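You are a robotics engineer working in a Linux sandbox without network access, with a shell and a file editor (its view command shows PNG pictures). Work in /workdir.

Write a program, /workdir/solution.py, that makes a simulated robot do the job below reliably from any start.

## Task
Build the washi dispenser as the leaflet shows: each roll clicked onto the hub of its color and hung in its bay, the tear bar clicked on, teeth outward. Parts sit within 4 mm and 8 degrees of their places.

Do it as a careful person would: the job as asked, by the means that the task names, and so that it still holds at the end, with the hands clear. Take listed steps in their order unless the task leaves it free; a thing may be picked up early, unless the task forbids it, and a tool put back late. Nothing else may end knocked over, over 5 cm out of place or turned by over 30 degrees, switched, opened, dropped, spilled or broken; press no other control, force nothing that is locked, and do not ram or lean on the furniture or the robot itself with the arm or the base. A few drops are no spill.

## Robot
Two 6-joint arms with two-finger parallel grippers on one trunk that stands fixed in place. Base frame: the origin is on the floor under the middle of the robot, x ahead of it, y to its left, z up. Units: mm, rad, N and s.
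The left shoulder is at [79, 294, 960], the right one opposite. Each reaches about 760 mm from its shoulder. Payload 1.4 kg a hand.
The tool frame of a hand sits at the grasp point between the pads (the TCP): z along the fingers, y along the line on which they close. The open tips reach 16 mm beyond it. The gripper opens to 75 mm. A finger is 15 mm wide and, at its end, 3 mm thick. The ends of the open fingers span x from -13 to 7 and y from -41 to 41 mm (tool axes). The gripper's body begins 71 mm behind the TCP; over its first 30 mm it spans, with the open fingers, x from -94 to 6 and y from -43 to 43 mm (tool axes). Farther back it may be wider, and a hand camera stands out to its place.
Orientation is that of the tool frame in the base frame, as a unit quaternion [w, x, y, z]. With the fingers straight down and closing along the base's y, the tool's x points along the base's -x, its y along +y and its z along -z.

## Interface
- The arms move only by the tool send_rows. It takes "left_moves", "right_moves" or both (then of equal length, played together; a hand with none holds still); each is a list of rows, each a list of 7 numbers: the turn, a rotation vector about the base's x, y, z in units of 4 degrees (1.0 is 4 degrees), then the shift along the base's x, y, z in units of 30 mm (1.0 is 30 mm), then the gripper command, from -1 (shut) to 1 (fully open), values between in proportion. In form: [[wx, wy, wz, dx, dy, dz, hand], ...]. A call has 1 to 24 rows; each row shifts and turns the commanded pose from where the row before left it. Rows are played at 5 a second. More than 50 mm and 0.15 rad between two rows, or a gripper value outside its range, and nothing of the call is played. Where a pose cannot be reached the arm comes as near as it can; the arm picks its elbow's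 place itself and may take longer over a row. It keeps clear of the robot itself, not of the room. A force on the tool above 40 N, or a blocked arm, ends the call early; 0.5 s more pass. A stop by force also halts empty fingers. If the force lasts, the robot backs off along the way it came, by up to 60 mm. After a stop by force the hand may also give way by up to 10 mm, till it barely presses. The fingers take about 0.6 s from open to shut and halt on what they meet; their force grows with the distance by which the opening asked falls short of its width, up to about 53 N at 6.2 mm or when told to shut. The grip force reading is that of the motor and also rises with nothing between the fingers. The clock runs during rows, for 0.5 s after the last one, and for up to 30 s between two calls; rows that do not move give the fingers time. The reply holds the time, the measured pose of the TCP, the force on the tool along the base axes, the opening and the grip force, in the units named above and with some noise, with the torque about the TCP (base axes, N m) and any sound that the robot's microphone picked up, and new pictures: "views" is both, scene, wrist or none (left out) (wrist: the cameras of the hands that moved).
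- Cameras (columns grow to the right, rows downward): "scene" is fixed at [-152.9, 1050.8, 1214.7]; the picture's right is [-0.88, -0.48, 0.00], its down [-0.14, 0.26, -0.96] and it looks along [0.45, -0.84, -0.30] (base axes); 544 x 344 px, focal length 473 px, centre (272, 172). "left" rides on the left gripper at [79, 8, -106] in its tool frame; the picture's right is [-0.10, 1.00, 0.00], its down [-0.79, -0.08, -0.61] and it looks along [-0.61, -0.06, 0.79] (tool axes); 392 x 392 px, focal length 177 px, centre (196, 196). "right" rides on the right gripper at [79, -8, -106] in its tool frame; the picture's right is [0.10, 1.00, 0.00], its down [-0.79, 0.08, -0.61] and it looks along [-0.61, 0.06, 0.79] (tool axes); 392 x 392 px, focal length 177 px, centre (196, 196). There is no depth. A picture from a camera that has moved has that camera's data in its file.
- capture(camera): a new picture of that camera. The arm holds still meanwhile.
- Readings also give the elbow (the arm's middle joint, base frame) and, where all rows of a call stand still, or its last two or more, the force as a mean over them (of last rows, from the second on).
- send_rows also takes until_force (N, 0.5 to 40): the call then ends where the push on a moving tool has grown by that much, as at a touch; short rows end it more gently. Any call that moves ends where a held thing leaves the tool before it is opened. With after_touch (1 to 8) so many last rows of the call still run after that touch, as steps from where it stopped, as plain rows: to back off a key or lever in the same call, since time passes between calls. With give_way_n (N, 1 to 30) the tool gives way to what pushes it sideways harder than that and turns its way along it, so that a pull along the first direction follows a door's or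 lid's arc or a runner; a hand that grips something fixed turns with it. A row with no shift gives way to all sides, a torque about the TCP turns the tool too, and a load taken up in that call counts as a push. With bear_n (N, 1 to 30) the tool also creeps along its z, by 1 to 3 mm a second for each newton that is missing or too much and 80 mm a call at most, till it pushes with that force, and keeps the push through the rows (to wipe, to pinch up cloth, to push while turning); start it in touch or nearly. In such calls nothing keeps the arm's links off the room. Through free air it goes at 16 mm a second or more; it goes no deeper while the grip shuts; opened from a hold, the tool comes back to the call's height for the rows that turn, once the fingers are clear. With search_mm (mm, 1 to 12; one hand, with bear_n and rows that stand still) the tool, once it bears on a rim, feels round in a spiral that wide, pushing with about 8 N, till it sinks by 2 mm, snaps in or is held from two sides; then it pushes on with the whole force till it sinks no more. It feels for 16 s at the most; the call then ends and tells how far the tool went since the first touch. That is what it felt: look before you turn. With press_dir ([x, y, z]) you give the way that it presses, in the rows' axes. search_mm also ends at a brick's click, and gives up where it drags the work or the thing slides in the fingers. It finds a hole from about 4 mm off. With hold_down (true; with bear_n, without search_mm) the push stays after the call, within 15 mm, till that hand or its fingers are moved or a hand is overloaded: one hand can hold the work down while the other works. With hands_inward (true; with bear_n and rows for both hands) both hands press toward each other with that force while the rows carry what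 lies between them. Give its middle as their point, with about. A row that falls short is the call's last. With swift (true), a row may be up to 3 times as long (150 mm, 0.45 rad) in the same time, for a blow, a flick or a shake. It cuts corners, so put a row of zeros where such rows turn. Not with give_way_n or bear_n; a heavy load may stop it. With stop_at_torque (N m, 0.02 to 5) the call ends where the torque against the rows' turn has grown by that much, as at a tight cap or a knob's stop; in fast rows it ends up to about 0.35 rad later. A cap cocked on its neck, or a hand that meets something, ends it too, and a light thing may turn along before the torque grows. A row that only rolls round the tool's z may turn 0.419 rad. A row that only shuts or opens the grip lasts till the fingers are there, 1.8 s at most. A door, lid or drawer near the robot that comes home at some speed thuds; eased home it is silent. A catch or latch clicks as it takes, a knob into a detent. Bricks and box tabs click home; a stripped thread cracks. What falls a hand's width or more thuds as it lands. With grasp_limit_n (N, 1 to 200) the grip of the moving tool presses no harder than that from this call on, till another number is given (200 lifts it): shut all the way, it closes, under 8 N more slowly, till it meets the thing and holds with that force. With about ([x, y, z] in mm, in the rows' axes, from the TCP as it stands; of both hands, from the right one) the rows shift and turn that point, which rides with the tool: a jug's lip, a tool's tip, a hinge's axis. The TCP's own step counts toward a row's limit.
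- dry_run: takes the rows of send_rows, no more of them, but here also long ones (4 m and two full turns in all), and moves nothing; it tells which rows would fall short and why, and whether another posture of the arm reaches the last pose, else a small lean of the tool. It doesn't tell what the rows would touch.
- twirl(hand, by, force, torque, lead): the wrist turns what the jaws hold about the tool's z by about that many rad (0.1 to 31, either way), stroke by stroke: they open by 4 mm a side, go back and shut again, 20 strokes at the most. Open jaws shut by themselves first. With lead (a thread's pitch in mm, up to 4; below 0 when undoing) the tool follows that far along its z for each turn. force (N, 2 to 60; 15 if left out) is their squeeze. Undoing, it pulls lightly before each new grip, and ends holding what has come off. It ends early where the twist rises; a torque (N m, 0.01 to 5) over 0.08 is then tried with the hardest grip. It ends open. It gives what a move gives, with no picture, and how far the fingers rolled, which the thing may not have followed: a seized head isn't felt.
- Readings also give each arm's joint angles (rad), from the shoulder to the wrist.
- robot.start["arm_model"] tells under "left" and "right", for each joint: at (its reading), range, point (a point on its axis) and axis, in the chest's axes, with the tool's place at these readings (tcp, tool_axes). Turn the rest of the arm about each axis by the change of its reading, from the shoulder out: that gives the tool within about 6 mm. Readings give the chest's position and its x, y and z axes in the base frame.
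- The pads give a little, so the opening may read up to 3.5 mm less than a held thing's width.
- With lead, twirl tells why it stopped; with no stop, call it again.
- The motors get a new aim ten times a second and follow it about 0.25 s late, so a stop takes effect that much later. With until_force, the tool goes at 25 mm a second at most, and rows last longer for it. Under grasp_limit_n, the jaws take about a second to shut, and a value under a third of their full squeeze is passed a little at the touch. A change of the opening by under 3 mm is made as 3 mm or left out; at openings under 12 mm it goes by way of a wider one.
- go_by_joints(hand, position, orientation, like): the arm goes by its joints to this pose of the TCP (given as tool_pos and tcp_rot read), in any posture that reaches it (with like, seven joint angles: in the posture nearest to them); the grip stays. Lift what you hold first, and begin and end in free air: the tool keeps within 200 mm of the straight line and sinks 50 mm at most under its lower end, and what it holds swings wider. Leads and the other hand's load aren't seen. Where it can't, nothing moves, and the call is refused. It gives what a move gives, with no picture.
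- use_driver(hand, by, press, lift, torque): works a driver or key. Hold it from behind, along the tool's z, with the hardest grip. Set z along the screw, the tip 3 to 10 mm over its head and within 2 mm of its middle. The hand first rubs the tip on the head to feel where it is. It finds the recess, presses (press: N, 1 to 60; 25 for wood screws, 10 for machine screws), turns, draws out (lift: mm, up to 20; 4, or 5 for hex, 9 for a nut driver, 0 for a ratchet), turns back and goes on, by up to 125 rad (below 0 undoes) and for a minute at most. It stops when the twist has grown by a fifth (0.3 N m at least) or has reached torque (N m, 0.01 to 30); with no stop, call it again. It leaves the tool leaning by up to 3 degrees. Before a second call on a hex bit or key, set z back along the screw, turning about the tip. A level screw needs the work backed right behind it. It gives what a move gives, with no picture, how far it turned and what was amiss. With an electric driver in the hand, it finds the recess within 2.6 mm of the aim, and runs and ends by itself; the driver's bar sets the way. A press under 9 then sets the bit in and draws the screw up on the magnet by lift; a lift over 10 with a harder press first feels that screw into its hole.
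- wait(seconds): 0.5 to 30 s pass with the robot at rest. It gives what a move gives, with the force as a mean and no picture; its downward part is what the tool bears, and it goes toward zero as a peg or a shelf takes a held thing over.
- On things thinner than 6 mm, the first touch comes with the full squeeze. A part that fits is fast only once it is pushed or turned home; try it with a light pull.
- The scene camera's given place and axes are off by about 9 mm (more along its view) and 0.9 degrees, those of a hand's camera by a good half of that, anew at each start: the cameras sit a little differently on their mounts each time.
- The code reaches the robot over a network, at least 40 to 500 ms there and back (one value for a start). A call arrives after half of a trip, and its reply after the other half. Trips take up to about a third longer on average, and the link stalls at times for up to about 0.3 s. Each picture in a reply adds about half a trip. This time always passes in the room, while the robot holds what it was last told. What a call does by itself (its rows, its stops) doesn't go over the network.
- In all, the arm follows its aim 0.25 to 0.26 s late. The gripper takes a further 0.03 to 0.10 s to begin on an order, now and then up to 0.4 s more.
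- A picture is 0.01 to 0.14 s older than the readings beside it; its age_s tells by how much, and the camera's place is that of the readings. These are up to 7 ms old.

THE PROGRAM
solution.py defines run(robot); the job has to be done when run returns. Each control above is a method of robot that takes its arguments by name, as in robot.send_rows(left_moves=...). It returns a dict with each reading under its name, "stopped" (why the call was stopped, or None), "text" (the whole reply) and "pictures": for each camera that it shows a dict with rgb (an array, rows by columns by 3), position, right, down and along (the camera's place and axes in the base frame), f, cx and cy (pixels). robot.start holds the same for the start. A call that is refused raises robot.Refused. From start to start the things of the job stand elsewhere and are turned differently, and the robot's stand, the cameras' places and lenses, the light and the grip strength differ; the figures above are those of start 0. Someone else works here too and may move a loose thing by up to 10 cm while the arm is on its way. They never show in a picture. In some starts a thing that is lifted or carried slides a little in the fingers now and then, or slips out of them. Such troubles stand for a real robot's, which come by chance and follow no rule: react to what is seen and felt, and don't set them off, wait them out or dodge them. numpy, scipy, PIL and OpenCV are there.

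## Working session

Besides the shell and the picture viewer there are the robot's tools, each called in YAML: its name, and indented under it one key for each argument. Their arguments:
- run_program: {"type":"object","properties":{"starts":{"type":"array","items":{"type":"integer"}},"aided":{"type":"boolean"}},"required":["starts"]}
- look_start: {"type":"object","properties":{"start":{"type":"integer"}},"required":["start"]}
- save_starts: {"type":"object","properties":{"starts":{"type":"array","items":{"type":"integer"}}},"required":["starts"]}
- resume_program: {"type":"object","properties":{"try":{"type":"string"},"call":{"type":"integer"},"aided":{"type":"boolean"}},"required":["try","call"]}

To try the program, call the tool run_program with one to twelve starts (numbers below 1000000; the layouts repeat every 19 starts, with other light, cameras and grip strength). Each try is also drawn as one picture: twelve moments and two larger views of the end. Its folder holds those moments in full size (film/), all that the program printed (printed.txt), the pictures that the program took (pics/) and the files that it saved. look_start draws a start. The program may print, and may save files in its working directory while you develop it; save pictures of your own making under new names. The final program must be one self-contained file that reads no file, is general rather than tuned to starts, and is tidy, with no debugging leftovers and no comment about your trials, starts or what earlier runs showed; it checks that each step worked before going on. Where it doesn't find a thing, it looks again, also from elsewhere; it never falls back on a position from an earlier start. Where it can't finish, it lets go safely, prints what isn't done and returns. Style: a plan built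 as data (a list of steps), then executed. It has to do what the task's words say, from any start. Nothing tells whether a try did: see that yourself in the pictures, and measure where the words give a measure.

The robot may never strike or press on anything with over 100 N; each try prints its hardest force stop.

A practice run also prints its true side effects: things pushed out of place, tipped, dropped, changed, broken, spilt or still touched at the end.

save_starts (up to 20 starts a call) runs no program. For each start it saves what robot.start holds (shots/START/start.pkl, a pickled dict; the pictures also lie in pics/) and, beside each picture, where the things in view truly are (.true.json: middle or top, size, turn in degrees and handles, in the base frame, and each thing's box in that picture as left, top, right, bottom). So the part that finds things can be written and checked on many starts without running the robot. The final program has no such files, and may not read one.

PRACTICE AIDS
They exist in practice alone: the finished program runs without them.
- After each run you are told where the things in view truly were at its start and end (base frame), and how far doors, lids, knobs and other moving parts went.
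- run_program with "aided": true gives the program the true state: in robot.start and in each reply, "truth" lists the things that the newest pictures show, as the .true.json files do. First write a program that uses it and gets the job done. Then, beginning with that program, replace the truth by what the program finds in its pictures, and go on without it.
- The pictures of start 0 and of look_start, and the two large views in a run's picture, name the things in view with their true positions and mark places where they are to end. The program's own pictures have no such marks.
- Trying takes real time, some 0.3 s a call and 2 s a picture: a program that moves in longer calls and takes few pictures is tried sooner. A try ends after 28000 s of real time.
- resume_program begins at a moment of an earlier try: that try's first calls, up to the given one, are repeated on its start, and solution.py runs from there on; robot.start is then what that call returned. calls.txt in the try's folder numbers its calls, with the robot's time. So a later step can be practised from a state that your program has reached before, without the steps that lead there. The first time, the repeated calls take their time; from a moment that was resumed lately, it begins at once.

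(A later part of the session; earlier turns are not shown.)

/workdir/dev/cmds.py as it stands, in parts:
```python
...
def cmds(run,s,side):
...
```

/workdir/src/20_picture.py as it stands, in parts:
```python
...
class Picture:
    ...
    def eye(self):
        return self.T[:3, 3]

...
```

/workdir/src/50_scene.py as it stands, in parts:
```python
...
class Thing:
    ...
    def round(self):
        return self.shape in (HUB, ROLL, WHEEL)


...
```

```bash
cd /workdir; cat > tmp/t9.py <<'EOF'
exec(open('/workdir/dev/cmds.py').read().split("if __name__")[0])
for s in (22,24):
  for side in ('left','right'):
    out,ch=cmds(19,s,side); T=[];C=[];last=None;cs=[]
    for o in out:
        if o[1]: last=o[3]
        elif last is not None: T.append(last); C.append(o[4]['pictures'][side]['position']); cs.append(o[0])
    T=np.array(T);C=np.array(C); y=(C-T[:,:3,3])
    A=np.concatenate([T[:,:3,:3],np.tile(np.eye(3),(len(T),1,1))],2).reshape(-1,6); x=np.linalg.lstsq(A,y.ravel(),rcond=None)[0]; r=(y.ravel()-A@x).reshape(-1,3)
    x0=np.linalg.lstsq(A[:,:3],y.ravel(),rcond=None)[0]; r0=(y.ravel()-A[:,:3]@x0).reshape(-1,3)
    print(s,side,x,'res',r.std(0),'tool only',r0.std(0))
    if s==22 and side=='left':
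        for c,v,t in list(zip(cs,r0,T))[6:34:2]: print(c,v,t[:3,3].round())
EOF
python3 tmp/t9.py
```

```text
22 left [  79.51    7.78 -106.34    0.33   -0.75    0.46] res [0.2  0.19 0.2 ] tool only [0.31 0.39 0.22]
29 [-0.32 -0.45  0.39] [463. 145. 828.]
33 [-0.18  0.    0.07] [371. 134. 838.]
44 [-0.3  -0.79 -0.03] [353. 164. 787.]
53 [ 0.16 -0.24 -0.21] [416. 118. 782.]
65 [ 0.46 -0.46 -0.01] [415. 119. 782.]
77 [ 0.59 -0.38 -0.02] [416. 118. 785.]
87 [ 0.41 -0.16  0.15] [415. 119. 778.]
100 [ 0.51 -0.16 -0.25] [416. 120. 783.]
108 [ 0.45 -0.33  0.37] [416. 120. 782.]
120 [ 0.7  -0.31  0.21] [416. 119. 783.]
132 [ 0.28 -0.17  0.02] [415. 120. 784.]
141 [ 0.2  -0.7   0.16] [417. 119. 779.]
154 [ 0.64 -0.32 -0.35] [416. 120. 783.]
166 [ 0.   -0.07 -0.01] [416. 120. 783.]
22 right [  79.53   -7.74 -106.36   -0.27    0.5     0.21] res [0.18 0.2  0.18] tool only [0.3  0.26 0.19]
24 left [  79.53    7.76 -106.17    0.16   -0.61    0.5 ] res [0.2  0.18 0.2 ] tool only [0.32 0.24 0.2 ]
24 right [  79.54   -7.8  -106.37   -0.18    0.51    0.17] res [0.22 0.17 0.21] tool only [0.25 0.26 0.24]
```

```bash
cd /workdir && ls && wc -l src/*.py dev/*.py && cat src/40_arm.py
```

```text
__pycache__
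dev
pics
runs
shots
solution.py
src
src_v1
src_v2
start0
tmp
   171 src/10_math.py
   212 src/20_picture.py
   218 src/30_shapes.py
    62 src/35_parts.py
   181 src/40_arm.py
   186 src/50_scene.py
   265 src/60_bench.py
   273 src/65_grips.py
   258 src/70_hands.py
   233 src/80_job.py
    20 dev/backlash.py
    39 dev/base0.py
    13 dev/body.py
    17 dev/body2.py
    10 dev/catch.py
    20 dev/cmds.py
    30 dev/e1.py
    30 dev/e2.py
    56 dev/e3.py
    23 dev/e4.py
    33 dev/e5.py
    47 dev/e6.py
    33 dev/e7.py
     4 dev/ed.py
    31 dev/err.py
    20 dev/feas.py
    18 dev/feelset.py
    24 dev/feeltest.py
    78 dev/fing0.py
    21 dev/hues.py
    32 dev/kin.py
    80 dev/lg.py
    11 dev/lows.py
     8 dev/lows2.py
    87 dev/mat0.py
   189 dev/mock.py
    14 dev/mont.py
     1 dev/none.py
    38 dev/ovtest.py
    33 dev/rec.py
    88 dev/shape0.py
    33 dev/shape1.py
     6 dev/slides.py
    17 dev/smoke.py
    13 dev/t_find.py
    34 dev/vis0.py
  3310 total


# ---------------------------------------------------------------- an arm

FULL_OPENING = 75.0


class Arm:
    """One arm, moved in the world frame.

    The readings come from the motors, so each located picture refines a model of their error:
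    joint offsets and sag, the camera's mount and the mat's place before the robot."""

    DOUBT = np.r_[[0.04] * 6, [1e-5, 0.004, 0.004, 0.01, 0.01, 1e-5], spread(0.7, 0.4),
                  [15, 15, 6, 0.003, 0.003, 0.04]]

    def __init__(self, robot, side, mat_place):
        self.robot, self.side = robot, side
        self.chain = Chain(robot.start, side)
        self.mat_place = pose(p=mat_place)
        self.snapped = False        # set when a fit is heard to go home
        self.take(robot.start)
        self.command, self.trim = self.reading, np.zeros(6)
        self.opening = FULL_OPENING
        self.bear(None, None)
        first = robot.start["pictures"][side]
        self.mount = self.nominal_mount = inv(self.command) @ camera_reading(first)
        self.mount = find_mount([Picture(first, None, self)], self.nominal_mount)[0]
        self.model, self.sightings = np.zeros(24), []
        self.last_fix = self.why = None

    # ---- what the arm knows of itself

    def take(self, reply):
        self.reply = reply
        self.snapped |= any(sound in str(reply.get("heard")) for sound in ("snap", "click"))
        w, x, y, z = reply[self.side + "_tcp_rot"]
        self.reading = pose(Rotation.from_quat([x, y, z, w]).as_matrix(), reply[self.side + "_tool_pos"])

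    def bear(self, thing, hold):
        """Notes the thing in the fingers and its pose in the tool frame: as last seen, and since its last slide."""
        self.held, self.hold, self.settled_hold = thing, hold, hold

    @property
    def width(self):
        return self.reply[self.side + "_width"]

    @property
    def force(self):
        return np.array(self.reply.get(self.side + "_mean force", self.reply[self.side + "_wrist_force"]))

    def state(self, reading):
        q = self.chain.inverse(reading[None])[0][0]
        return q, self.chain.weight_torques(q), inv(self.chain.forward(q)[0]) @ reading

    def modelled_camera(self, state, m):
        q, torques, rest = state
        tool = self.chain.forward(q + m[:6] + m[6:12] * torques)[0] @ rest
        return inv(nudged(self.mat_place, m[18:])) @ tool @ self.mount @ nudged(np.eye(4), m[12:18])

    def camera_at(self, reading):
        T = self.modelled_camera(self.state(reading), self.model)
        if self.last_fix is None:
            return T
        away = norm(gap(reading, self.last_fix[0]) / spread(200, 50))
        return nudged(T, self.last_fix[1] * np.exp(-away ** 2))

    def tool_at(self, reading):
        return self.camera_at(reading) @ inv(self.mount)

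    @property
    def tool(self):
        return self.tool_at(self.reading)

    @property
    def to_base(self):
        return nudged(self.mat_place, self.model[18:])

    @property
    def shoulder(self):
        return apply(inv(self.to_base), self.chain.points[0])

    def reading_for(self, T):
        """What the readings say when the tool truly is at T."""
        reading = self.to_base @ T
        for _ in range(4):
            reading = reading @ inv(self.tool_at(reading)) @ T
        return reading

    def room(self, poses):
        """How far the joints stay from their limits at each of these tool poses (rad)."""
        q, room = self.chain.inverse(self.to_base @ np.asarray(poses))
        q = q - self.model[:6]
        return np.minimum(room, np.minimum(q - self.chain.limits[:, 0], self.chain.limits[:, 1] - q).min(1))

    def learn(self, reading, T, info):
        noise = inv(info) + np.diag(spread(0.8, 0.15) ** 2)
        self.sightings.append((self.state(reading), T, np.linalg.cholesky(inv(noise)).T))
        count = len(self.sightings)
        if count < 12 or (count < 60 and count % 6 == 0):
            def misfit(m):
                seen = [weight @ gap(T, self.modelled_camera(s, m)) for s, T, weight in self.sightings]
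                return np.concatenate(seen + [m / self.DOUBT])
            self.model = least_squares(misfit, self.model, x_scale=self.DOUBT, loss="soft_l1", f_scale=2, max_nfev=4).x
        self.last_fix = reading, gap(T, self.modelled_camera(self.state(reading), self.model))

    def look(self, data=None):
        """A picture from this hand, located on the mat if enough of that shows."""
        if data is None:
            data = self.robot.capture(camera=self.side)["pictures"][self.side]
        self.reading = reading = camera_reading(data) @ inv(self.nominal_mount)
        pic = Picture(data, self.camera_at(reading), self)
        known = len(self.sightings)
        info = MatFinder(pic).locate(spread(2, 0.5) if known > 4 else spread(8, 2) if known else spread(15, 3))
        if info is not None:
            self.learn(reading, pic.T, info)
        return pic

    # ---- moving

    def send(self, steps, **options):
        """Plays nudges of the commanded pose; tells whether all of them were played."""
        grip = float(np.clip(2 * self.opening / FULL_OPENING - 1, -1, 1))
        for first in range(0, len(steps), 24):
            part = steps[first:first + 24]
            rows = [[*map(float, d[3:] / np.radians(4)), *map(float, d[:3] / 30), grip] for d in part]
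            self.take(self.robot.send_rows(**{self.side + "_moves": rows}, views="none", **options))
            self.why = self.reply["stopped"] or next((v for k, v in self.reply.items() if "out of reach" in k), None)
            if self.why:
                self.command, self.trim = self.reading, np.zeros(6)
                return False
            for d in part:
                self.command = nudged(self.command, d)
        return True

    def follow(self, poses, step=30.0, **options):
        """Moves the tool through these poses; a repeated pose is a pause."""
        steps, last = [], self.command
        for T in poses:
            target = nudged(self.reading_for(T), self.trim)
            d, last = gap(target, last), target
            count = max(1, int(np.ceil(max(norm(d[:3]) / step, norm(d[3:]) / min(0.005 * step, 0.14)))))
            steps += [d / count] * count
        return self.send(steps, **options)

    def go(self, poses, step=30.0):
        if not self.follow(poses, step):
            raise Trouble("the %s hand was stopped on its way: %s" % (self.side, self.why))

    def way(self, A, B):
        """Tool poses from A to B with the joints turning evenly, but no lower than the straight line."""
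        a, b = self.chain.inverse(self.to_base @ np.array([A, B]))[0]
        count = int(max(norm(A[:3, 3] - B[:3, 3]) / 22, np.abs(a - b).sum() / 0.15)) + 1
        poses = []
        for t in np.arange(1, count) / count:
            T = inv(self.to_base) @ self.chain.forward(a + t * (b - a))[0]
            T[2, 3] = max(T[2, 3], A[2, 3] + t * (B[2, 3] - A[2, 3]))
            poses.append(T)
        return poses + [B]

    def settle(self, T, within=0.5, tries=4):
        """In free air: goes to T and makes up for what the soft joints fall short."""
        self.go([T], step=12)
        for _ in range(tries):
            if norm(gap(T, self.tool) / spread(within, within * 0.7)) < 1:
                break
            self.trim = self.trim + 0.7 * gap(T, self.tool)
            self.go([T])

    def grip(self, opening, rest=3, **options):
        self.opening = opening
        return self.send([np.zeros(6)] * rest, **options)

    def radial(self, p):
        return heading(np.asarray(p) - self.shoulder)

    def vantage(self, target, yaw, lean, distance):
        """The tool pose from which the camera sees the target well clear of the fingers."""
        R = aim(yaw, lean)
        sight = R @ about(Y, -15) @ Z
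        return pose(R, np.asarray(target) - sight * distance - R @ self.mount[:3, 3])
```

```bash
cd /workdir && cat src/70_hands.py
```

```text
# ---------------------------------------------------------------- taking, passing and putting things

IN_THE_PADS = np.array([1, 0.2, 1, 0.01, 0.05, 0.01])     # doubt of a hold, in the tool's axes
SIDESTEPS = box(np.arange(-6, 6.1, 0.5), np.arange(-6, 6.1, 0.5), (0,))


def squared(hold, meant):
    """A hold as the flat pads leave it: free to differ from the one meant only within their plane."""
    return nudged(meant, gap(hold, meant) * [1, 0, 1, 0, 1, 0])


class Hands:
    def __init__(self, bench):
        self.bench, self.planner = bench, Planner(bench)

    def grasp(self, arm, thing, grip):
        """Closes the fingers on a thing that lies still."""
        bench = self.bench
        bench.travel(arm, backed(thing.T @ grip.tool, 40), grip.opening)
        if not bench.confirm(thing, [arm.look()]):
            raise Trouble("the %s is not where it was" % thing.name)
        tool = thing.T @ grip.tool
        arm.settle(backed(tool, 22), 0.7)
        arm.go([tool, tool], step=8)
        if norm(gap(arm.tool, tool)[:3]) > 4:
            raise Trouble("something is in the way of the fingers")
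        arm.settle(tool, 1.1, tries=2)
        dbg('at grip', gap(arm.tool, tool) / spread(1, 1), arm.force)
        self.close(arm, thing, grip)

    def close(self, arm, thing, grip):
        arm.grip(0, rest=5)
        dbg('closed', arm.width, grip.width, arm.reply[arm.side + '_grip_force'], arm.force)
        if not -4.5 < arm.width - grip.width < 2.5:
            arm.grip(grip.opening)
            raise Trouble("the fingers did not close on the " + thing.name)

    def take(self, arm, thing, grip, riders=()):
        self.grasp(arm, thing, grip)
        for part in riders:
            part.T = None
        arm.bear(thing, squared(inv(arm.tool) @ thing.T @ grip.tool @ grip.hold, grip.hold))
        arm.go([raised(arm.tool, 16)], step=8)
        self.feel(arm, arm.look())

    def feel(self, arm, pic):
        """Measures how the load sits in the fingers; tells whether it has slid."""
        thing, was = arm.held, arm.hold
        if arm.width < 6:
            raise Trouble("the %s has slipped out" % thing.name)
        others = [(shape, inv(pic.tool) @ T) for shape, T in self.bench.lying()]
        sight = Sight(thing, [pic.placed(pic.mount)], others)
        hold, quality = sight.refine(arm.settled_hold, IN_THE_PADS)
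        if quality < 0.6 or not alike(thing, hold, arm.settled_hold, 1.5, 3):
            edge_on = thing.round and abs(was[1, 2]) > 0.9      # then its distance hardly shows
            depth = unit(was[:3, 3] - pic.mount[:3, 3]) * (0.025 if edge_on else 0.004)
            tilts = (0,) if edge_on else (-0.3, 0, 0.3)
            starts = [nudged(was, np.array([x, 0, z, 0, a, 0])) for x in (-7, 0, 7) for z in (-3, 4, 11) for a in tilts]
            tries = [sight.refine(T, 4 * IN_THE_PADS) for T in starts + [hold]]
            hold, quality = max([(hold, quality + 0.03)] + tries,
                                key=lambda found: found[1] - abs(gap(found[0], arm.settled_hold)[:3] @ depth))
        dbg('feel', thing.name, hold[:3, 3], gap(hold, was) / spread(1, 1), round(quality, 2), arm.width)
        note('feel', hold=hold, shape=thing.name)
        if quality < 0.4:
            raise Trouble("the %s does not show in the fingers" % thing.name)
        if not alike(thing, hold, arm.settled_hold, 1.5, 3):
            arm.settled_hold = hold
        arm.hold = hold
        return not alike(thing, hold, was, 2, 3)

    def release(self, arm, by=10):
        arm.held.T = arm.tool @ arm.hold
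        arm.held = None
        arm.grip(min(FULL_OPENING, arm.width + by))
        arm.go([backed(arm.tool, 35)], step=12)

    def set_down(self, arm, takers):
        """Puts the load where one of the takers can get it; tells whether there was such a place."""
        thing, goal = arm.held, self.planner.resting_place(arm, takers)
        if goal is None:
            return False
        self.bench.travel(arm, raised(goal, 20) @ inv(arm.hold))
        pic = arm.look()
        self.bench.review([pic])
        if not self.feel(arm, pic):
            self.land(arm, goal @ inv(arm.hold))
            self.bench.inspect(thing)
        return True

    def drag(self, thing):
        """Draws a thing that no hand can take to a better place, with the shut fingertips."""
        arm, start, end = self.planner.dragging_way(thing)
        if arm is None:
            raise Trouble("no hand can get at the " + thing.name)
        self.bench.travel(arm, raised(start, 35), SHUT)
        arm.settle(raised(start, 15), 1)
        arm.go([start, start, end, end, raised(end, 35)], step=6)
        self.bench.inspect(thing)

    def hand_over(self, giver, grips):
        """The other hand takes the load by one of these grips; tells whether there was a way to."""
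        bench, taker, thing = self.bench, self.bench.other(giver), giver.held
        T, grip = self.planner.meeting_place(giver, grips)
        if grip is None:
            return False
        bench.travel(giver, T @ inv(giver.hold))
        if self.feel(giver, giver.look()):
            return True
        bench.travel(taker, backed(giver.tool @ giver.hold @ grip.tool, 45), grip.opening, share=True)
        seen = giver.tool @ giver.hold
        for back in (22, 0):
            pic = taker.look()
            others = bench.lying() + [(fingers(round(giver.width)), giver.tool)]
            found, quality = Sight(thing, [pic], others).refine(seen, spread(1.5 if pic.located else 3, 1.5))
            dbg('offered', pic.located, gap(found, giver.tool @ giver.hold) / spread(1, 1), round(quality, 2))
            note('offered', T=found, shape=thing.name)
            seen = found if quality > 0.33 else seen
            taker.settle(backed(seen @ grip.tool, back), 0.8)
        self.close(taker, thing, grip)
        taker.bear(thing, squared(inv(taker.tool) @ seen, grip.hold))
        giver.held = None
        giver.grip(giver.width + 11)
        giver.go([backed(giver.tool, 45)], step=12)
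        bench.park(giver)
        self.feel(taker, taker.look())
        return True

    def bring(self, thing, base, places):
        """Gets the thing into a hand, and a hold, by which it can go to one of these places on the base."""
        bench, planner, onto = self.bench, self.planner, base if base.round else None
        for _ in range(7):
            goals = [base.T @ place for place in places]
            ready = planner.ready_grips(thing, goals, onto)
            if not any(ready.values()):
                raise Trouble("the place for the %s is out of reach" % thing.name)
            if not bench.bearer(thing):
                detours = {arm: [g._replace(cost=5 + 0.3 * g.cost + 2 * (not ready[bench.other(arm)] and thing.round))
                                 for g in all_grips(thing)] for arm in ready}
                arm, grip = planner.choose(thing, {arm: ready[arm] + detours[arm] for arm in ready})
                if arm is None:
                    self.drag(thing)
                    continue
                self.take(arm, thing, grip)
            arm = bench.bearer(thing)
            other = bench.other(arm)
            like = [g for g in ready[arm] if norm(gap(inv(arm.hold), g.tool)[:3]) < 14 or thing.round]
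            if any(arm.hold[:3, 2] @ g.hold[:3, 2] > 0.97 for g in like) and planner.best_goal(
                    arm, thing, arm.hold, arm.width, goals, onto)[1] > UNFIT:
                return arm
            upright = FROM_ABOVE[thing.shape]
            if not (self.set_down(arm, ready) or thing.round and self.hand_over(arm, ready[other])
                    or self.set_down(arm, {other: upright}) or thing.round and self.hand_over(arm, upright)):
                raise Trouble("the %s cannot be got into a better hold" % thing.name)
        raise Trouble("the %s cannot be got into the right hold" % thing.name)

    def align(self, arm, base, places, high):
        """Holds the load that high above one of the places on the base; returns that place, turned to suit the hold."""
        bench, thing = self.bench, arm.held
        for _ in range(5):
            goal, rating = self.planner.best_goal(arm, thing, arm.hold, arm.width, [base.T @ p for p in places],
                                                  base if base.round else None)
            if rating < UNFIT:
                raise Trouble("the %s has slid too far in the fingers" % thing.name)
            place = inv(base.T) @ goal
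            dbg('goal', thing.name, round(rating, 2), place[:3, 3], 'tool z', (goal @ inv(arm.hold))[:3, 2])
            bench.travel(arm, raised(goal, high) @ inv(arm.hold))
            pic = arm.look()
            slid = self.feel(arm, pic)
            if not bench.confirm(base, [pic]):
                raise Trouble("the %s is not where it was" % base.name)
            if not slid:
                return place
        raise Trouble("the %s cannot be held steady over its place" % thing.name)

    def miss(self, arm, base, place):
        """How far the load is seen to be from its place on the base."""
        pic = arm.look()
        self.feel(arm, pic)
        if not base.round and not self.bench.confirm(base, [pic]):
            raise Trouble("the %s is not where it was" % base.name)
        dbg('miss', pic.located, gap(arm.tool @ arm.hold, base.T @ place) / spread(1, 1))
        return gap(arm.tool @ arm.hold, base.T @ place)

    def steer(self, arm, base, place, offset, play):
        """Brings the load to that offset from its place, by sight: the readings don't show the joints' backlash."""
        for _ in range(6):
            arm.settle(shifted(base.T @ place, offset) @ inv(arm.hold), 0.4)
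            miss = self.miss(arm, base, place) - np.r_[offset, 0, 0, 0]
            if norm(np.r_[inv(play) @ (miss[:3] * [1, 1, 0.15]), miss[3:] / [0.06, 0.06, 0.025]]) < 0.65:
                break

    def land(self, arm, T):
        """Sets the load on the mat, with the tool at T."""
        arm.settle(raised(T, 12), 1.5)
        for level in (7, 3, -1):
            arm.go([raised(T, level)] * 2, step=5)
            dbg('land', round(level), gap(arm.tool, T) / spread(1, 1), arm.force)
            if arm.tool[2, 3] > T[2, 3] + level + 3.3:
                break
        if arm.tool[2, 3] > T[2, 3] + 7:
            raise Trouble("something lies under the " + arm.held.name)
        self.release(arm, 13)

    def insert(self, arm, base, place, levels, play=np.eye(3)):
        """Takes the load down to its place on the base; returns the tool's pose there.

        Levels are the heights at which it starts, under which a stop means that it is in, and at which it ends.
        Where it catches, it is lifted and tried at the likeliest spot beside. Play holds, as columns,
        the half axes of the area within which it goes in."""
        def goes_in(offset):
            return 0.85 / (1 + norm((SIDESTEPS - offset) @ inv(play).T, axis=1) ** 4)

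        level, seated, bottom = levels
        chance, offset = np.exp(-norm(SIDESTEPS, axis=1) / 0.8), np.zeros(3)
        for _ in range(10):
            self.steer(arm, base, place, offset + Z * level, play)
            T = shifted(base.T @ place, offset) @ inv(arm.hold)
            height = level
            while level > bottom and height < level + 3.3:
                level = max(bottom, level - 4)
                arm.go([raised(T, level)] * 2, step=5)
                height = arm.tool[2, 3] - T[2, 3]
                dbg('lower', round(level), gap(arm.tool, shifted(T, -offset)) / spread(1, 1), arm.force)
            if height < max(seated, level + 3.3):
                return T
            chance *= 1 - goes_in(self.miss(arm, base, place)[:3] * [1, 1, 0])
            level = arm.tool[2, 3] - T[2, 3] + 3.5
            arm.go([raised(T, level)], step=5)
            offset = max(SIDESTEPS, key=lambda spot: goes_in(spot) @ chance)
            dbg('CATCH', arm.held.name, round(height, 1), 'next', offset)
        arm.go([raised(T, levels[0])], step=6)
        raise Trouble("the %s does not go in" % arm.held.name)

    def press(self, arm, T):
        """Pushes the load down, harder and harder, till it is heard to snap home."""
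        for depth in range(6, 31, 3):
            heard = arm.snapped
            if not arm.follow([raised(T, -depth)] * 3, step=5) or heard:
                break
            dbg('press', depth, gap(arm.tool, T) / spread(1, 1), arm.force)
        arm.go([T], step=6)
        if not arm.snapped:
            raise Trouble("the %s did not click home" % arm.held.name)

    def recover(self):
        """After trouble: notes what has slipped out, and gets the hands clear of the work."""
        for arm in sorted(self.bench.arms, key=lambda arm: bool(arm.held)):
            arm.grip(arm.opening, rest=2)
            if arm.held and arm.width < 6:
                arm.held.T, arm.held.sure, arm.held.missing = arm.tool @ arm.hold, False, True
                arm.held.T[2, 3], arm.held = 15, None
            if not arm.held and arm.opening == 0:
                arm.grip(min(FULL_OPENING, arm.width + 10))
            if arm not in self.bench.parked and arm.tool[2, 3] < 110:
                way = self.bench.way_up(arm, arm.tool, arm.tool[2, 3] + 30) if arm.held else None
                arm.follow(way or [backed(arm.tool, 40)], step=10)
```

```bash
cd /workdir && cat src/80_job.py src/60_bench.py
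```

```text
# ---------------------------------------------------------------- the job

SEATS = [pose(p=p) for p in box((-HOLE, HOLE), (-HOLE, HOLE), (SEAT,))]
TRIES = 7

Step = namedtuple("Step", "text work done arguments")


class Job:
    def __init__(self, robot):
        self.bench = Bench(robot)
        self.hands = Hands(self.bench)
        self.bar_clicked = self.checked = False

    def find_parts(self):
        for thing in self.bench.things:
            if thing.missing:
                self.bench.inspect(thing)

    def parts_found(self):
        return not any(thing.missing for thing in self.bench.things)

    def look_for(self, thing):
        """Makes sure where a thing is, with no other thing left in a hand."""
        self.empty_hands(but=thing)
        if not self.bench.bearer(thing):
            self.bench.inspect(thing)

    def empty_hands(self, but=None):
        for arm in self.bench.arms:
            if arm.held and arm.held is not but:
                self.put_aside(arm)

    def put_aside(self, arm):
        if arm.held is self.bench.stand:
            return self.let_go(arm)
        upright = FROM_ABOVE[arm.held.shape]
        for _ in range(4):
            if arm.held and not self.hands.set_down(arm, {taker: upright for taker in self.bench.arms}):
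                self.hands.hand_over(arm, upright)
                arm = self.bench.other(arm)

    # ---- the stand

    def place_stand(self, part):
        """Sets the stand elsewhere if the work on it is at the end of the arms' reach or it bars the way to a part."""
        bench, planner, stand = self.bench, self.hands.planner, self.bench.stand
        for moves_left in (2, 1, 0):
            if bench.bearer(stand):
                self.let_go(bench.bearer(stand))
            if not stand.sure:
                bench.inspect(stand)
            if not moves_left:
                return
            room = planner.stand_room(stand.T[None])[0]
            barred = [thing for thing in (part, bench.bar) if not planner.leaves_free(stand.T, thing)]
            dbg('stand room', room, [thing.name for thing in barred])
            wishes = [(parts, least_room) for wanted, parts, least_room in (
                (barred or room < GOOD_REACH, [part, bench.bar], GOOD_REACH),
                (room < GOOD_REACH, [part], min(room + 0.2, GOOD_REACH)),
                (part in barred, [part], min(room, GOOD_REACH) - 0.05),
                (part in barred, [part], -np.inf)) if wanted]
            if not wishes:
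                return
            arm, grip = planner.choose(stand, {arm: stand_grips() for arm in bench.arms if not arm.held})
            places = (planner.better_stand_place(arm, grip, *wish) for wish in wishes if arm)
            place = next((place for place in places if place is not None), None)
            if place is None:
                return
            self.carry_stand(arm, grip, place)

    def carry_stand(self, arm, grip, place):
        bench, hands, stand = self.bench, self.hands, self.bench.stand
        riders = list(filter(bench.at_home, bench.homes))
        hands.take(arm, stand, grip, riders)
        bench.travel(arm, raised(place, 14) @ inv(arm.hold))
        hands.feel(arm, arm.look())
        hands.land(arm, place @ inv(arm.hold))
        stand.T, stand.sure = place, False
        for part in riders:
            part.T = place @ bench.homes[part]

    # ---- hubs and rolls

    def elbow_room(self, p, colour):
        """The distance from a point to the nearest hub or roll of another colour."""
        return min(norm(p - thing.p) for thing in self.bench.things if thing.round and thing.colour != colour)

    def hub_seated(self, colour):
        hub, holder = self.bench.hubs[colour], self.bench.holder
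        return hub.shape is WHEEL or (hub.sure and not self.bench.bearer(hub) and self.elbow_room(hub.p, colour) > 42
                                      and any(alike(hub, hub.T, holder.T @ seat, 3, 4) for seat in SEATS))

    def seat_hub(self, colour):
        bench, hands, hub, holder = self.bench, self.hands, self.bench.hubs[colour], self.bench.holder
        self.place_stand(hub)
        if not holder.sure:
            bench.inspect(holder)
        self.look_for(hub)
        if self.hub_seated(colour):
            return
        middle = (bench.arms[0].shoulder + holder.p) / 2
        room = [self.elbow_room(apply(holder.T, seat[:3, 3]), colour) for seat in SEATS]
        ranks = [norm((holder.T @ seat)[:3, 3] - middle) / 4 - min(r, 65) for seat, r in zip(SEATS, room)]
        seats = [SEATS[i] for i in np.argsort(ranks) if room[i] > 44]
        if not seats:
            raise Trouble("no hole of the holder is free")
        arm = hands.bring(hub, holder, seats)
        hands.insert(arm, holder, hands.align(arm, holder, seats, 16), (9, 2.4, -2))
        hands.release(arm, 13)
        bench.inspect(hub)
        if not self.hub_seated(colour):
            raise Trouble("the %s does not stand in the holder" % hub.name)

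    def roll_clicked(self, colour):
        return self.bench.hubs[colour].shape is WHEEL

    def click_roll(self, colour):
        bench, hands, hub, roll = self.bench, self.hands, self.bench.hubs[colour], self.bench.rolls[colour]
        self.place_stand(roll)
        self.look_for(roll)
        arm = hands.bring(roll, hub, [np.eye(4)])
        arm.snapped = False
        T = hands.insert(arm, hub, hands.align(arm, hub, [np.eye(4)], 45), (26, 3.5, -2), 1.5 * np.eye(3))
        hands.press(arm, T)
        bench.things.remove(roll)
        hub.name, hub.shape, arm.held = colour + " roll on its hub", WHEEL, hub
        arm.go([raised(T, 20)], step=6)
        hands.feel(arm, arm.look())

    def wheel_hung(self, colour):
        return self.bench.at_home(self.bench.hubs[colour])

    def hang_wheel(self, colour):
        bench, hands, wheel, stand = self.bench, self.hands, self.bench.hubs[colour], self.bench.stand
        self.place_stand(wheel)
        self.look_for(wheel)
        if self.wheel_hung(colour):
            return
        places = [shifted(bench.homes[wheel], [0.9, 0, up]) for up in (4, 6, 8, 10, 12)]     # midway between the dividers
        arm = hands.bring(wheel, stand, places)
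        place = hands.align(arm, stand, places, 42)
        levels = 78 - place[2, 3], DIVIDER_TOP - 1 - place[2, 3], 0
        hands.insert(arm, stand, place, levels, stand.T[:3, :3] * [1.1, 3.5, 1])
        hands.release(arm, 9)
        wheel.T = stand.T @ bench.homes[wheel]
        if not bench.check_home(wheel, bench.inspect(stand)):
            raise Trouble("the %s does not hang in its bay" % wheel.name)

    # ---- the tear bar

    def bar_fitted(self):
        return self.bar_clicked and self.bench.at_home(self.bench.bar)

    def fit_bar(self):
        bench, hands, bar, stand = self.bench, self.hands, self.bench.bar, self.bench.stand
        self.place_stand(bar)
        self.look_for(bar)
        if self.bar_fitted():
            return
        arm = hands.bring(bar, stand, [bench.homes[bar]])
        arm.snapped = False
        T = hands.insert(arm, stand, hands.align(arm, stand, [bench.homes[bar]], 17), (11, 3.3, -2))
        hands.press(arm, T)
        self.bar_clicked = True
        hands.release(arm)
        bar.T = stand.T @ bench.homes[bar]

    # ---- the end

    def check_all(self):
        bench = self.bench
        pics = bench.inspect(bench.stand)
        self.checked = all([bench.check_home(part, pics) for part in bench.homes])
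        dbg('final', *[apply(inv(bench.stand.T), part.p) - bench.homes[part][:3, 3] for part in bench.homes], self.checked)

    def all_checked(self):
        return self.checked

    def finish(self):
        """Lets go of whatever is still held, and takes both hands away."""
        self.attempt(self.empty_hands)
        for arm in self.bench.arms:
            if arm.held:
                self.attempt(self.let_go, arm)
        for arm in sorted(self.bench.arms, key=lambda arm: arm in self.bench.parked):
            self.attempt(self.bench.park, arm)

    def let_go(self, arm):
        lowest = apply(arm.tool @ arm.hold, arm.held.shape.corners)[:, 2].min()
        arm.follow([raised(arm.tool, -lowest)], step=5, until_force=8)
        arm.held.sure = False
        self.hands.release(arm)

    def attempt(self, action, *arguments):
        try:
            action(*arguments)
        except (Trouble, self.bench.arms[0].robot.Refused) as trouble:
            print("Trouble:", trouble)
            dbg('TROUBLE', trouble)
            self.hands.recover()


def make_plan():
    plan = [Step("find the parts", Job.find_parts, Job.parts_found, ())]
    for colour in COLOURS:
        plan += [Step("stand the %s hub in the holder" % colour, Job.seat_hub, Job.hub_seated, (colour,)),
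                 Step("click the %s roll onto its hub" % colour, Job.click_roll, Job.roll_clicked, (colour,)),
                 Step("hang the %s roll in its bay" % colour, Job.hang_wheel, Job.wheel_hung, (colour,))]
    return plan + [Step("click the tear bar on", Job.fit_bar, Job.bar_fitted, ()),
                   Step("check the dispenser", Job.check_all, Job.all_checked, ())]


def run(robot):
    """Always works on the first step of the plan that is not seen to be done."""
    job, plan, failures = Job(robot), make_plan(), Counter()
    for _ in range(5 * len(plan)):
        step = next((step for step in plan if not step.done(job, *step.arguments)), None)
        if step is None or failures[step] == TRIES:
            break
        dbg('STEP', step.text, job.bench.arms[0].reply['time_s'])
        job.hands.planner.variety = min(failures[step], 2)
        if failures[step] in (3, 5):
            job.attempt(job.empty_hands)
        job.attempt(step.work, job, *step.arguments)
        failures[step] += not step.done(job, *step.arguments)
    job.finish()
    if step is None:
        print("The dispenser is built.")
    else:
        print("Not done:", "; ".join(step.text for step in plan[plan.index(step):]))


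# ---------------------------------------------------------------- the bench: what is where, and how to move among it

COLOURS = ("pink", "yellow", "green", "purple")     # the leaflet's bays, from the left as seen from the rail
LEAFLET = Shape([prism([(185, -8), (280, 257), (420, 257), (420, -8)], (-600, 600))[:, [1, 0, 2]]])
SURVEY = (((-30, 230), 0, 0, 300), ((70, 230), 35, 10, 270), ((-70, 150), -35, -10, 250),
          ((-50, 30), 30, -5, 260), ((80, 60), -15, 15, 260))      # target, swing, lean, distance
SEEN = 0.5          # the least quality at which a thing counts as found


def raised(T, by):
    return shifted(T, Z * by)


def backed(T, by):
    return shifted(T, -T[:3, 2] * by)


def between(A, B, step):
    d = gap(B, A)
    count = int(max(norm(d[:3]), 70 * norm(d[3:])) / step) + 1
    return [nudged(A, d * t / count) for t in range(1, count + 1)]


def alike(thing, A, B, mm, degrees):
    """Whether two poses of the thing are that near; a round thing may be turned about its axis."""
    angle = np.arccos(np.clip(A[:3, 2] @ B[:3, 2], -1, 1)) if thing.round else norm(gap(A, B)[3:])
    return norm(A[:3, 3] - B[:3, 3]) < mm and np.degrees(angle) < degrees


class Bench:
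    def __init__(self, robot):
        place = rough_mat_place(robot.start)
        self.arms = [Arm(robot, side, place) for side in ("left", "right")]
        self.holder, self.stand = Thing("holder", "wood", HOLDER), Thing("stand", "wood", STAND)
        self.bar = Thing("tear bar", "red", BAR)
        self.hubs = {c: Thing(c + " hub", c, HUB) for c in COLOURS}
        self.rolls = {c: Thing(c + " roll", c, ROLL) for c in COLOURS}
        self.things = [self.holder, self.stand, self.bar, *self.hubs.values(), *self.rolls.values()]
        self.homes = {self.hubs[c]: pose(about(Y, 90), AXLE + X * BAY_PITCH * (i - 1.5)) for i, c in enumerate(COLOURS)}
        self.homes[self.bar] = pose(p=RAIL)
        self.parked, self.swings = set(), itertools.cycle((0, 25, -25))

    def other(self, arm):
        return self.arms[arm is self.arms[0]]

    def bearer(self, thing):
        return next((arm for arm in self.arms if arm.held is thing), None)

    def at_home(self, part):
        known = part in self.homes and part.T is not None and self.stand.T is not None and not self.bearer(part)
        return known and alike(part, part.T, self.stand.T @ self.homes[part], 3.5, 7)

    def place(self, thing, T):
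        """Notes where a thing is; what sits on the stand goes with it."""
        for part in filter(self.at_home, self.homes if thing is self.stand else ()):
            part.T = T @ inv(thing.T) @ part.T
        thing.T, thing.missing = T, False

    def lying(self, without=()):
        """The shapes and poses of the things on the table whose place is known."""
        return [(thing.shape, thing.T) for thing in self.things
                if thing.T is not None and thing not in without and not self.bearer(thing)]

    # ---- room to move

    def room_around(self, W, obstacles):
        """The distance of points from the table and these obstacles, exact up to 25 mm."""
        room = np.full(W.shape[:-1], 25.0)
        for shape, T in obstacles + [(LEAFLET, np.eye(4))]:
            corners = apply(T, shape.corners)
            near = ((W > corners.min(0) - 25) & (W < corners.max(0) + 25)).all(-1)
            if near.any():
                room[near] = np.minimum(room[near], shape.distance(apply(inv(T), W[near])))
        return room

    def clearance(self, arm, poses, opening, without=(), load=None, partner=True, slack=0):
        """For each tool pose, the room that is left beyond a safe margin around the hand and its load."""
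        points = hand(round(opening)).skin
        margins = np.interp(points[:, 2], (-70, 0), (7, 0.5))
        if load:
            points = np.r_[points, apply(load[1], load[0].shape.skin)]
            margins = np.r_[margins, np.zeros(len(points) - len(margins))]
        obstacles, other = self.lying(without), self.other(arm)
        if partner:
            obstacles.append((hand(round(other.width)), other.tool))
        if partner and other.held:
            obstacles.append((other.held.shape, other.tool @ other.hold))
        W = apply_all(poses, points)
        room = np.minimum(W[..., 2] + slack * (points[:, 2] > 0), self.room_around(W, obstacles))
        return np.minimum((room - margins).min(1), 18)

    def way_up(self, arm, E, level):
        """Two tool poses: one straight above E, and one at the level, leaning and drawn in if the arm needs that."""
        rise, least = max(0, level - E[2, 3]), min(0.02, arm.room([E])[0] - 0.005)
        inward = unit((arm.shoulder - E[:3, 3]) * [1, 1, 0])
        for straight, pull, lean in [(rise, 0, 0), *itertools.product((25, 10, 0), (0, 30, 70), (0, 12, 25, -12))]:
            above = raised(E, min(rise, straight))
            top = nudged(raised(E, rise), np.r_[pull * inward, np.cross(Z, inward) * np.radians(lean)])
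            if arm.room(between(E, above, 20) + between(above, top, 20)).min() > least:
                return [above, top]
        return None

    def passable(self, arm, way, opening, ends, without=()):
        """Whether the arm reaches all of a way, with ever more room around the hand away from its two ends."""
        load = (arm.held, arm.hold) if arm.held else None
        dense = [S for P, Q in zip(way, way[1:]) for S in between(P, Q, 12)]
        if arm.room(dense).min() < min(0.01, arm.room(ends).min() - 0.01):
            return False
        rooms = self.clearance(arm, ends, opening, load=load)
        needed = [min(norm(S[:3, 3] - E[:3, 3]) / 6 + room for E, room in zip(ends, rooms)) for S in dense]
        return (self.clearance(arm, dense, opening, without, load) >= np.minimum(needed, 9) - 0.5).all()

    def route(self, arm, T, opening):
        """The lowest free way to T, as tool poses; on a long way it passes over any small part that may have been moved."""
        ends = [arm.tool, T]
        lowest = min(E[2, 3] for E in ends)
        if norm((ends[0] - T)[:2, 3]) > 60 and arm.held is not self.stand:
            depths = [E[2, 3] - apply(E @ arm.hold, arm.held.shape.corners)[:, 2].min() for E in ends] if arm.held else [50]
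            lowest = max(lowest, 35 + max(depths))
        crowded = [norm((E - self.other(arm).tool)[:3, 3]) < 150 for E in ends]
        for more, back in itertools.product((0, 10, 20, 35, 55, 80, 120, 170), (0, 50, 100) if any(crowded) else (0,)):
            A, B = (backed(E, back * near) for E, near in zip(ends, crowded))
            up, down = self.way_up(arm, A, lowest + more), self.way_up(arm, B, lowest + more)
            if up and down:
                across = up + arm.way(up[1], down[1]) + down[:1]
                if self.passable(arm, across, opening, ends) and all(
                        self.passable(arm, way, opening, ends, self.things) for way in ([ends[0], A, up[0]], [down[0], B, T])):
                    dbg('travel', arm.side, T[:3, 3], 'level', round(lowest + more), len(across), back, *['bent' for w in (up, down) if not np.allclose(*w)])
                    return [A] * bool(back) + across + [B] * bool(back)
        raise Trouble("no free way for the %s hand" % arm.side)

    def travel(self, arm, T, opening=None, share=False):
        """Takes the hand to T; unless the two are to share the room, the other one makes way."""
        if not share:
            self.park(self.other(arm))
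        self.parked.discard(arm)
        opening = arm.width if arm.held else opening or arm.opening
        way = self.route(arm, T, opening)
        arm.trim = np.zeros(6)
        if not arm.held:
            if opening > arm.opening and arm.tool[2, 3] < min(85, way[0][2, 3]):
                arm.go(way[:1], step=22)
            arm.opening = opening
        arm.go(way + [T, T], step=22 if arm.held else 35)

    def park(self, arm):
        if arm not in self.parked:
            s = 1 if arm.side == "left" else -1
            spot = [330, 330 * s, 850] if arm.held else [300, 420 * s, 950]
            self.travel(arm, inv(arm.to_base) @ pose(aim(15 * s), spot), share=True)
            self.parked.add(arm)

    # ---- looking

    def sight(self, thing, pics):
        twins = [(twin.shape, twin.T) for twin in self.things if thing.round and twin.colour == thing.colour and twin.sure
                 and not self.bearer(twin) and thing.T is not None and norm(twin.p - thing.p) > 45]
        return Sight(thing, pics, self.lying([thing]), twins)

    def search(self, thing, pics, within=None):
        """Finds the thing anywhere in the pictures, or within that distance of where it was."""
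        sight, guesses = self.sight(thing, pics), [] if thing.T is None else [thing.T]
        if thing in self.homes and thing.shape is not HUB and self.stand.T is not None:
            guesses.append(self.stand.T @ self.homes[thing])
        T, quality = sight.search()
        for found in map(sight.refine_near, guesses):
            if found[1] > max(quality - 0.02, 0.6):
                T, quality = found
        dbg('search', thing.name, T is not None and T[:3, 3], T is not None and T[:3, 2 if thing.round else 0], round(quality, 2))
        thing.sure = quality > SEEN and (within is None or norm(T[:3, 3] - thing.p) < within)
        if thing.sure:
            self.place(thing, T)
        return thing.sure

    def confirm(self, thing, pics, lifts=(0,)):
        """Refines the thing's pose if the pictures show it about where it was, or one of these lifts higher."""
        if thing.T is None:
            return False
        T, quality = max((self.sight(thing, pics).refine_near(raised(thing.T, lift)) for lift in lifts),
                         key=lambda found: found[1] - 0.004 * norm(found[0][:3, 3] - thing.p))
        dbg('confirm', thing.name, T[:3, 3], 'moved', gap(T, thing.T) / spread(1, 1), round(quality, 2))
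        thing.sure = quality > SEEN and norm(T[:3, 3] - thing.p) < 6 + max(lifts)
        if thing.sure:
            self.place(thing, T)
        return thing.sure

    def check_home(self, part, pics):
        """Makes sure whether a part sits at its place on the stand, and not stuck above it."""
        part.T = self.stand.T @ self.homes[part]
        if not (self.confirm(part, pics, (0, 4, 8, 13)) and self.at_home(part)):
            self.inspect(part)
        return self.at_home(part)

    def sweep(self, arm, swing):
        """Pictures of this arm's half of the mat."""
        s, pics = 1 if arm.side == "left" else -1, []
        for (x, y), turned, lean, distance in SURVEY:
            p = np.array([x, s * y, 0.0])
            views = [arm.vantage(p, arm.radial(p) + s * turned + swing, lean + more, distance) for more in range(0, 45, 5)]
            for T in [T for T, room in zip(views, arm.room(views)) if room > 0.12][:1]:
                self.travel(arm, T, FULL_OPENING)
                pics.append(arm.look())
        return [pic for pic in pics if pic.located]

    def survey(self):
        swing = next(self.swings)
        pics = [pic for arm in self.arms for pic in self.sweep(arm, swing)]
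        for thing in self.things:
            if not self.bearer(thing) and not (thing.sure and (self.at_home(thing) or self.confirm(thing, pics))):
                self.search(thing, pics)

    def vantages(self, arm, p, distance):
        """Two reachable views of a point from different sides."""
        options = list(itertools.product(range(-90, 91, 15), (0, 10, 20, 30, 40), (1, 1.25)))
        views = np.array([arm.vantage(p, arm.radial(p) + swing, lean, distance * far) for swing, lean, far in options])
        swing, lean, far = np.array(options).T
        score = -lean / 30 - 4 * far - 100 * (arm.room(views) < 0.1) - 100 * (views[:, 2, 3] < 80)
        score -= 100 * (self.clearance(arm, views, FULL_OPENING, load=arm.held and (arm.held, arm.hold), partner=False) < 8)
        if self.stand.T is not None and STAND.distance(apply(inv(self.stand.T), p[None]))[0] > 10:
            eyes = apply(inv(self.stand.T), (views @ arm.mount)[:, :3, 3])
            score -= 5 * STAND.hides(eyes, apply(inv(self.stand.T), p), 8)
        first = np.argmax(score - np.abs(swing - 30) / 30)
        second = np.argmax(score - np.abs(np.abs(swing - swing[first]) - 60) / 20 - np.abs(swing) / 90)
        return [views[i] for i in (first, second) if score[i] > -50]

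    def close_ups(self, thing):
        arm = min(self.arms, key=lambda arm: norm((thing.p - arm.shoulder)[:2]) + 100 * bool(arm.held) + 50 * (arm in self.parked))
        pics = []
        for T in self.vantages(arm, thing.p + 25 * Z * (thing is self.stand), 215 if thing is self.stand else 190):
            self.travel(arm, T, FULL_OPENING)
            pics.append(arm.look())
        return pics

    def inspect(self, thing):
        """Looks at a thing from close by, and all over the mat if it is no longer there."""
        for everywhere in (False, False, True, True, True):
            if everywhere or thing.T is None:
                self.survey()
                if not thing.sure:
                    continue
            pics, was = self.close_ups(thing), thing.p
            self.review(pics, thing)
            if self.search(thing, pics) and norm(thing.p - was) < 30:
                return pics
        thing.missing = True
        raise Trouble("cannot find the " + thing.name)

    def showing(self, thing, pics):
        """Those of the pictures in which a good part of the thing should show."""
        sight = self.sight(thing, pics)
        return [pic for pic in pics if pic.inside(pic.project(thing.p), 15)
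                and len(sight.outline(pic, thing.T)) > (0.15 if thing.shape is WHEEL else 0.3) * len(thing.shape.edges)]

    def review(self, pics, but=None):
        """Finds again any thing that should show in these pictures but has been moved."""
        for thing in self.things:
            if thing is not but and thing.T is not None and not self.bearer(thing) and not self.at_home(thing):
                shown = self.showing(thing, pics)
                overlap = self.sight(thing, shown).overlap(thing.T) if shown else 1
                if overlap < (0.75 if thing is self.stand else 0.4):
                    dbg('review', thing.name, overlap)
                    if not (self.confirm(thing, pics) or self.search(thing, pics, within=120)):
                        thing.missing |= overlap < (0.6 if thing is self.stand else 0.2)
```

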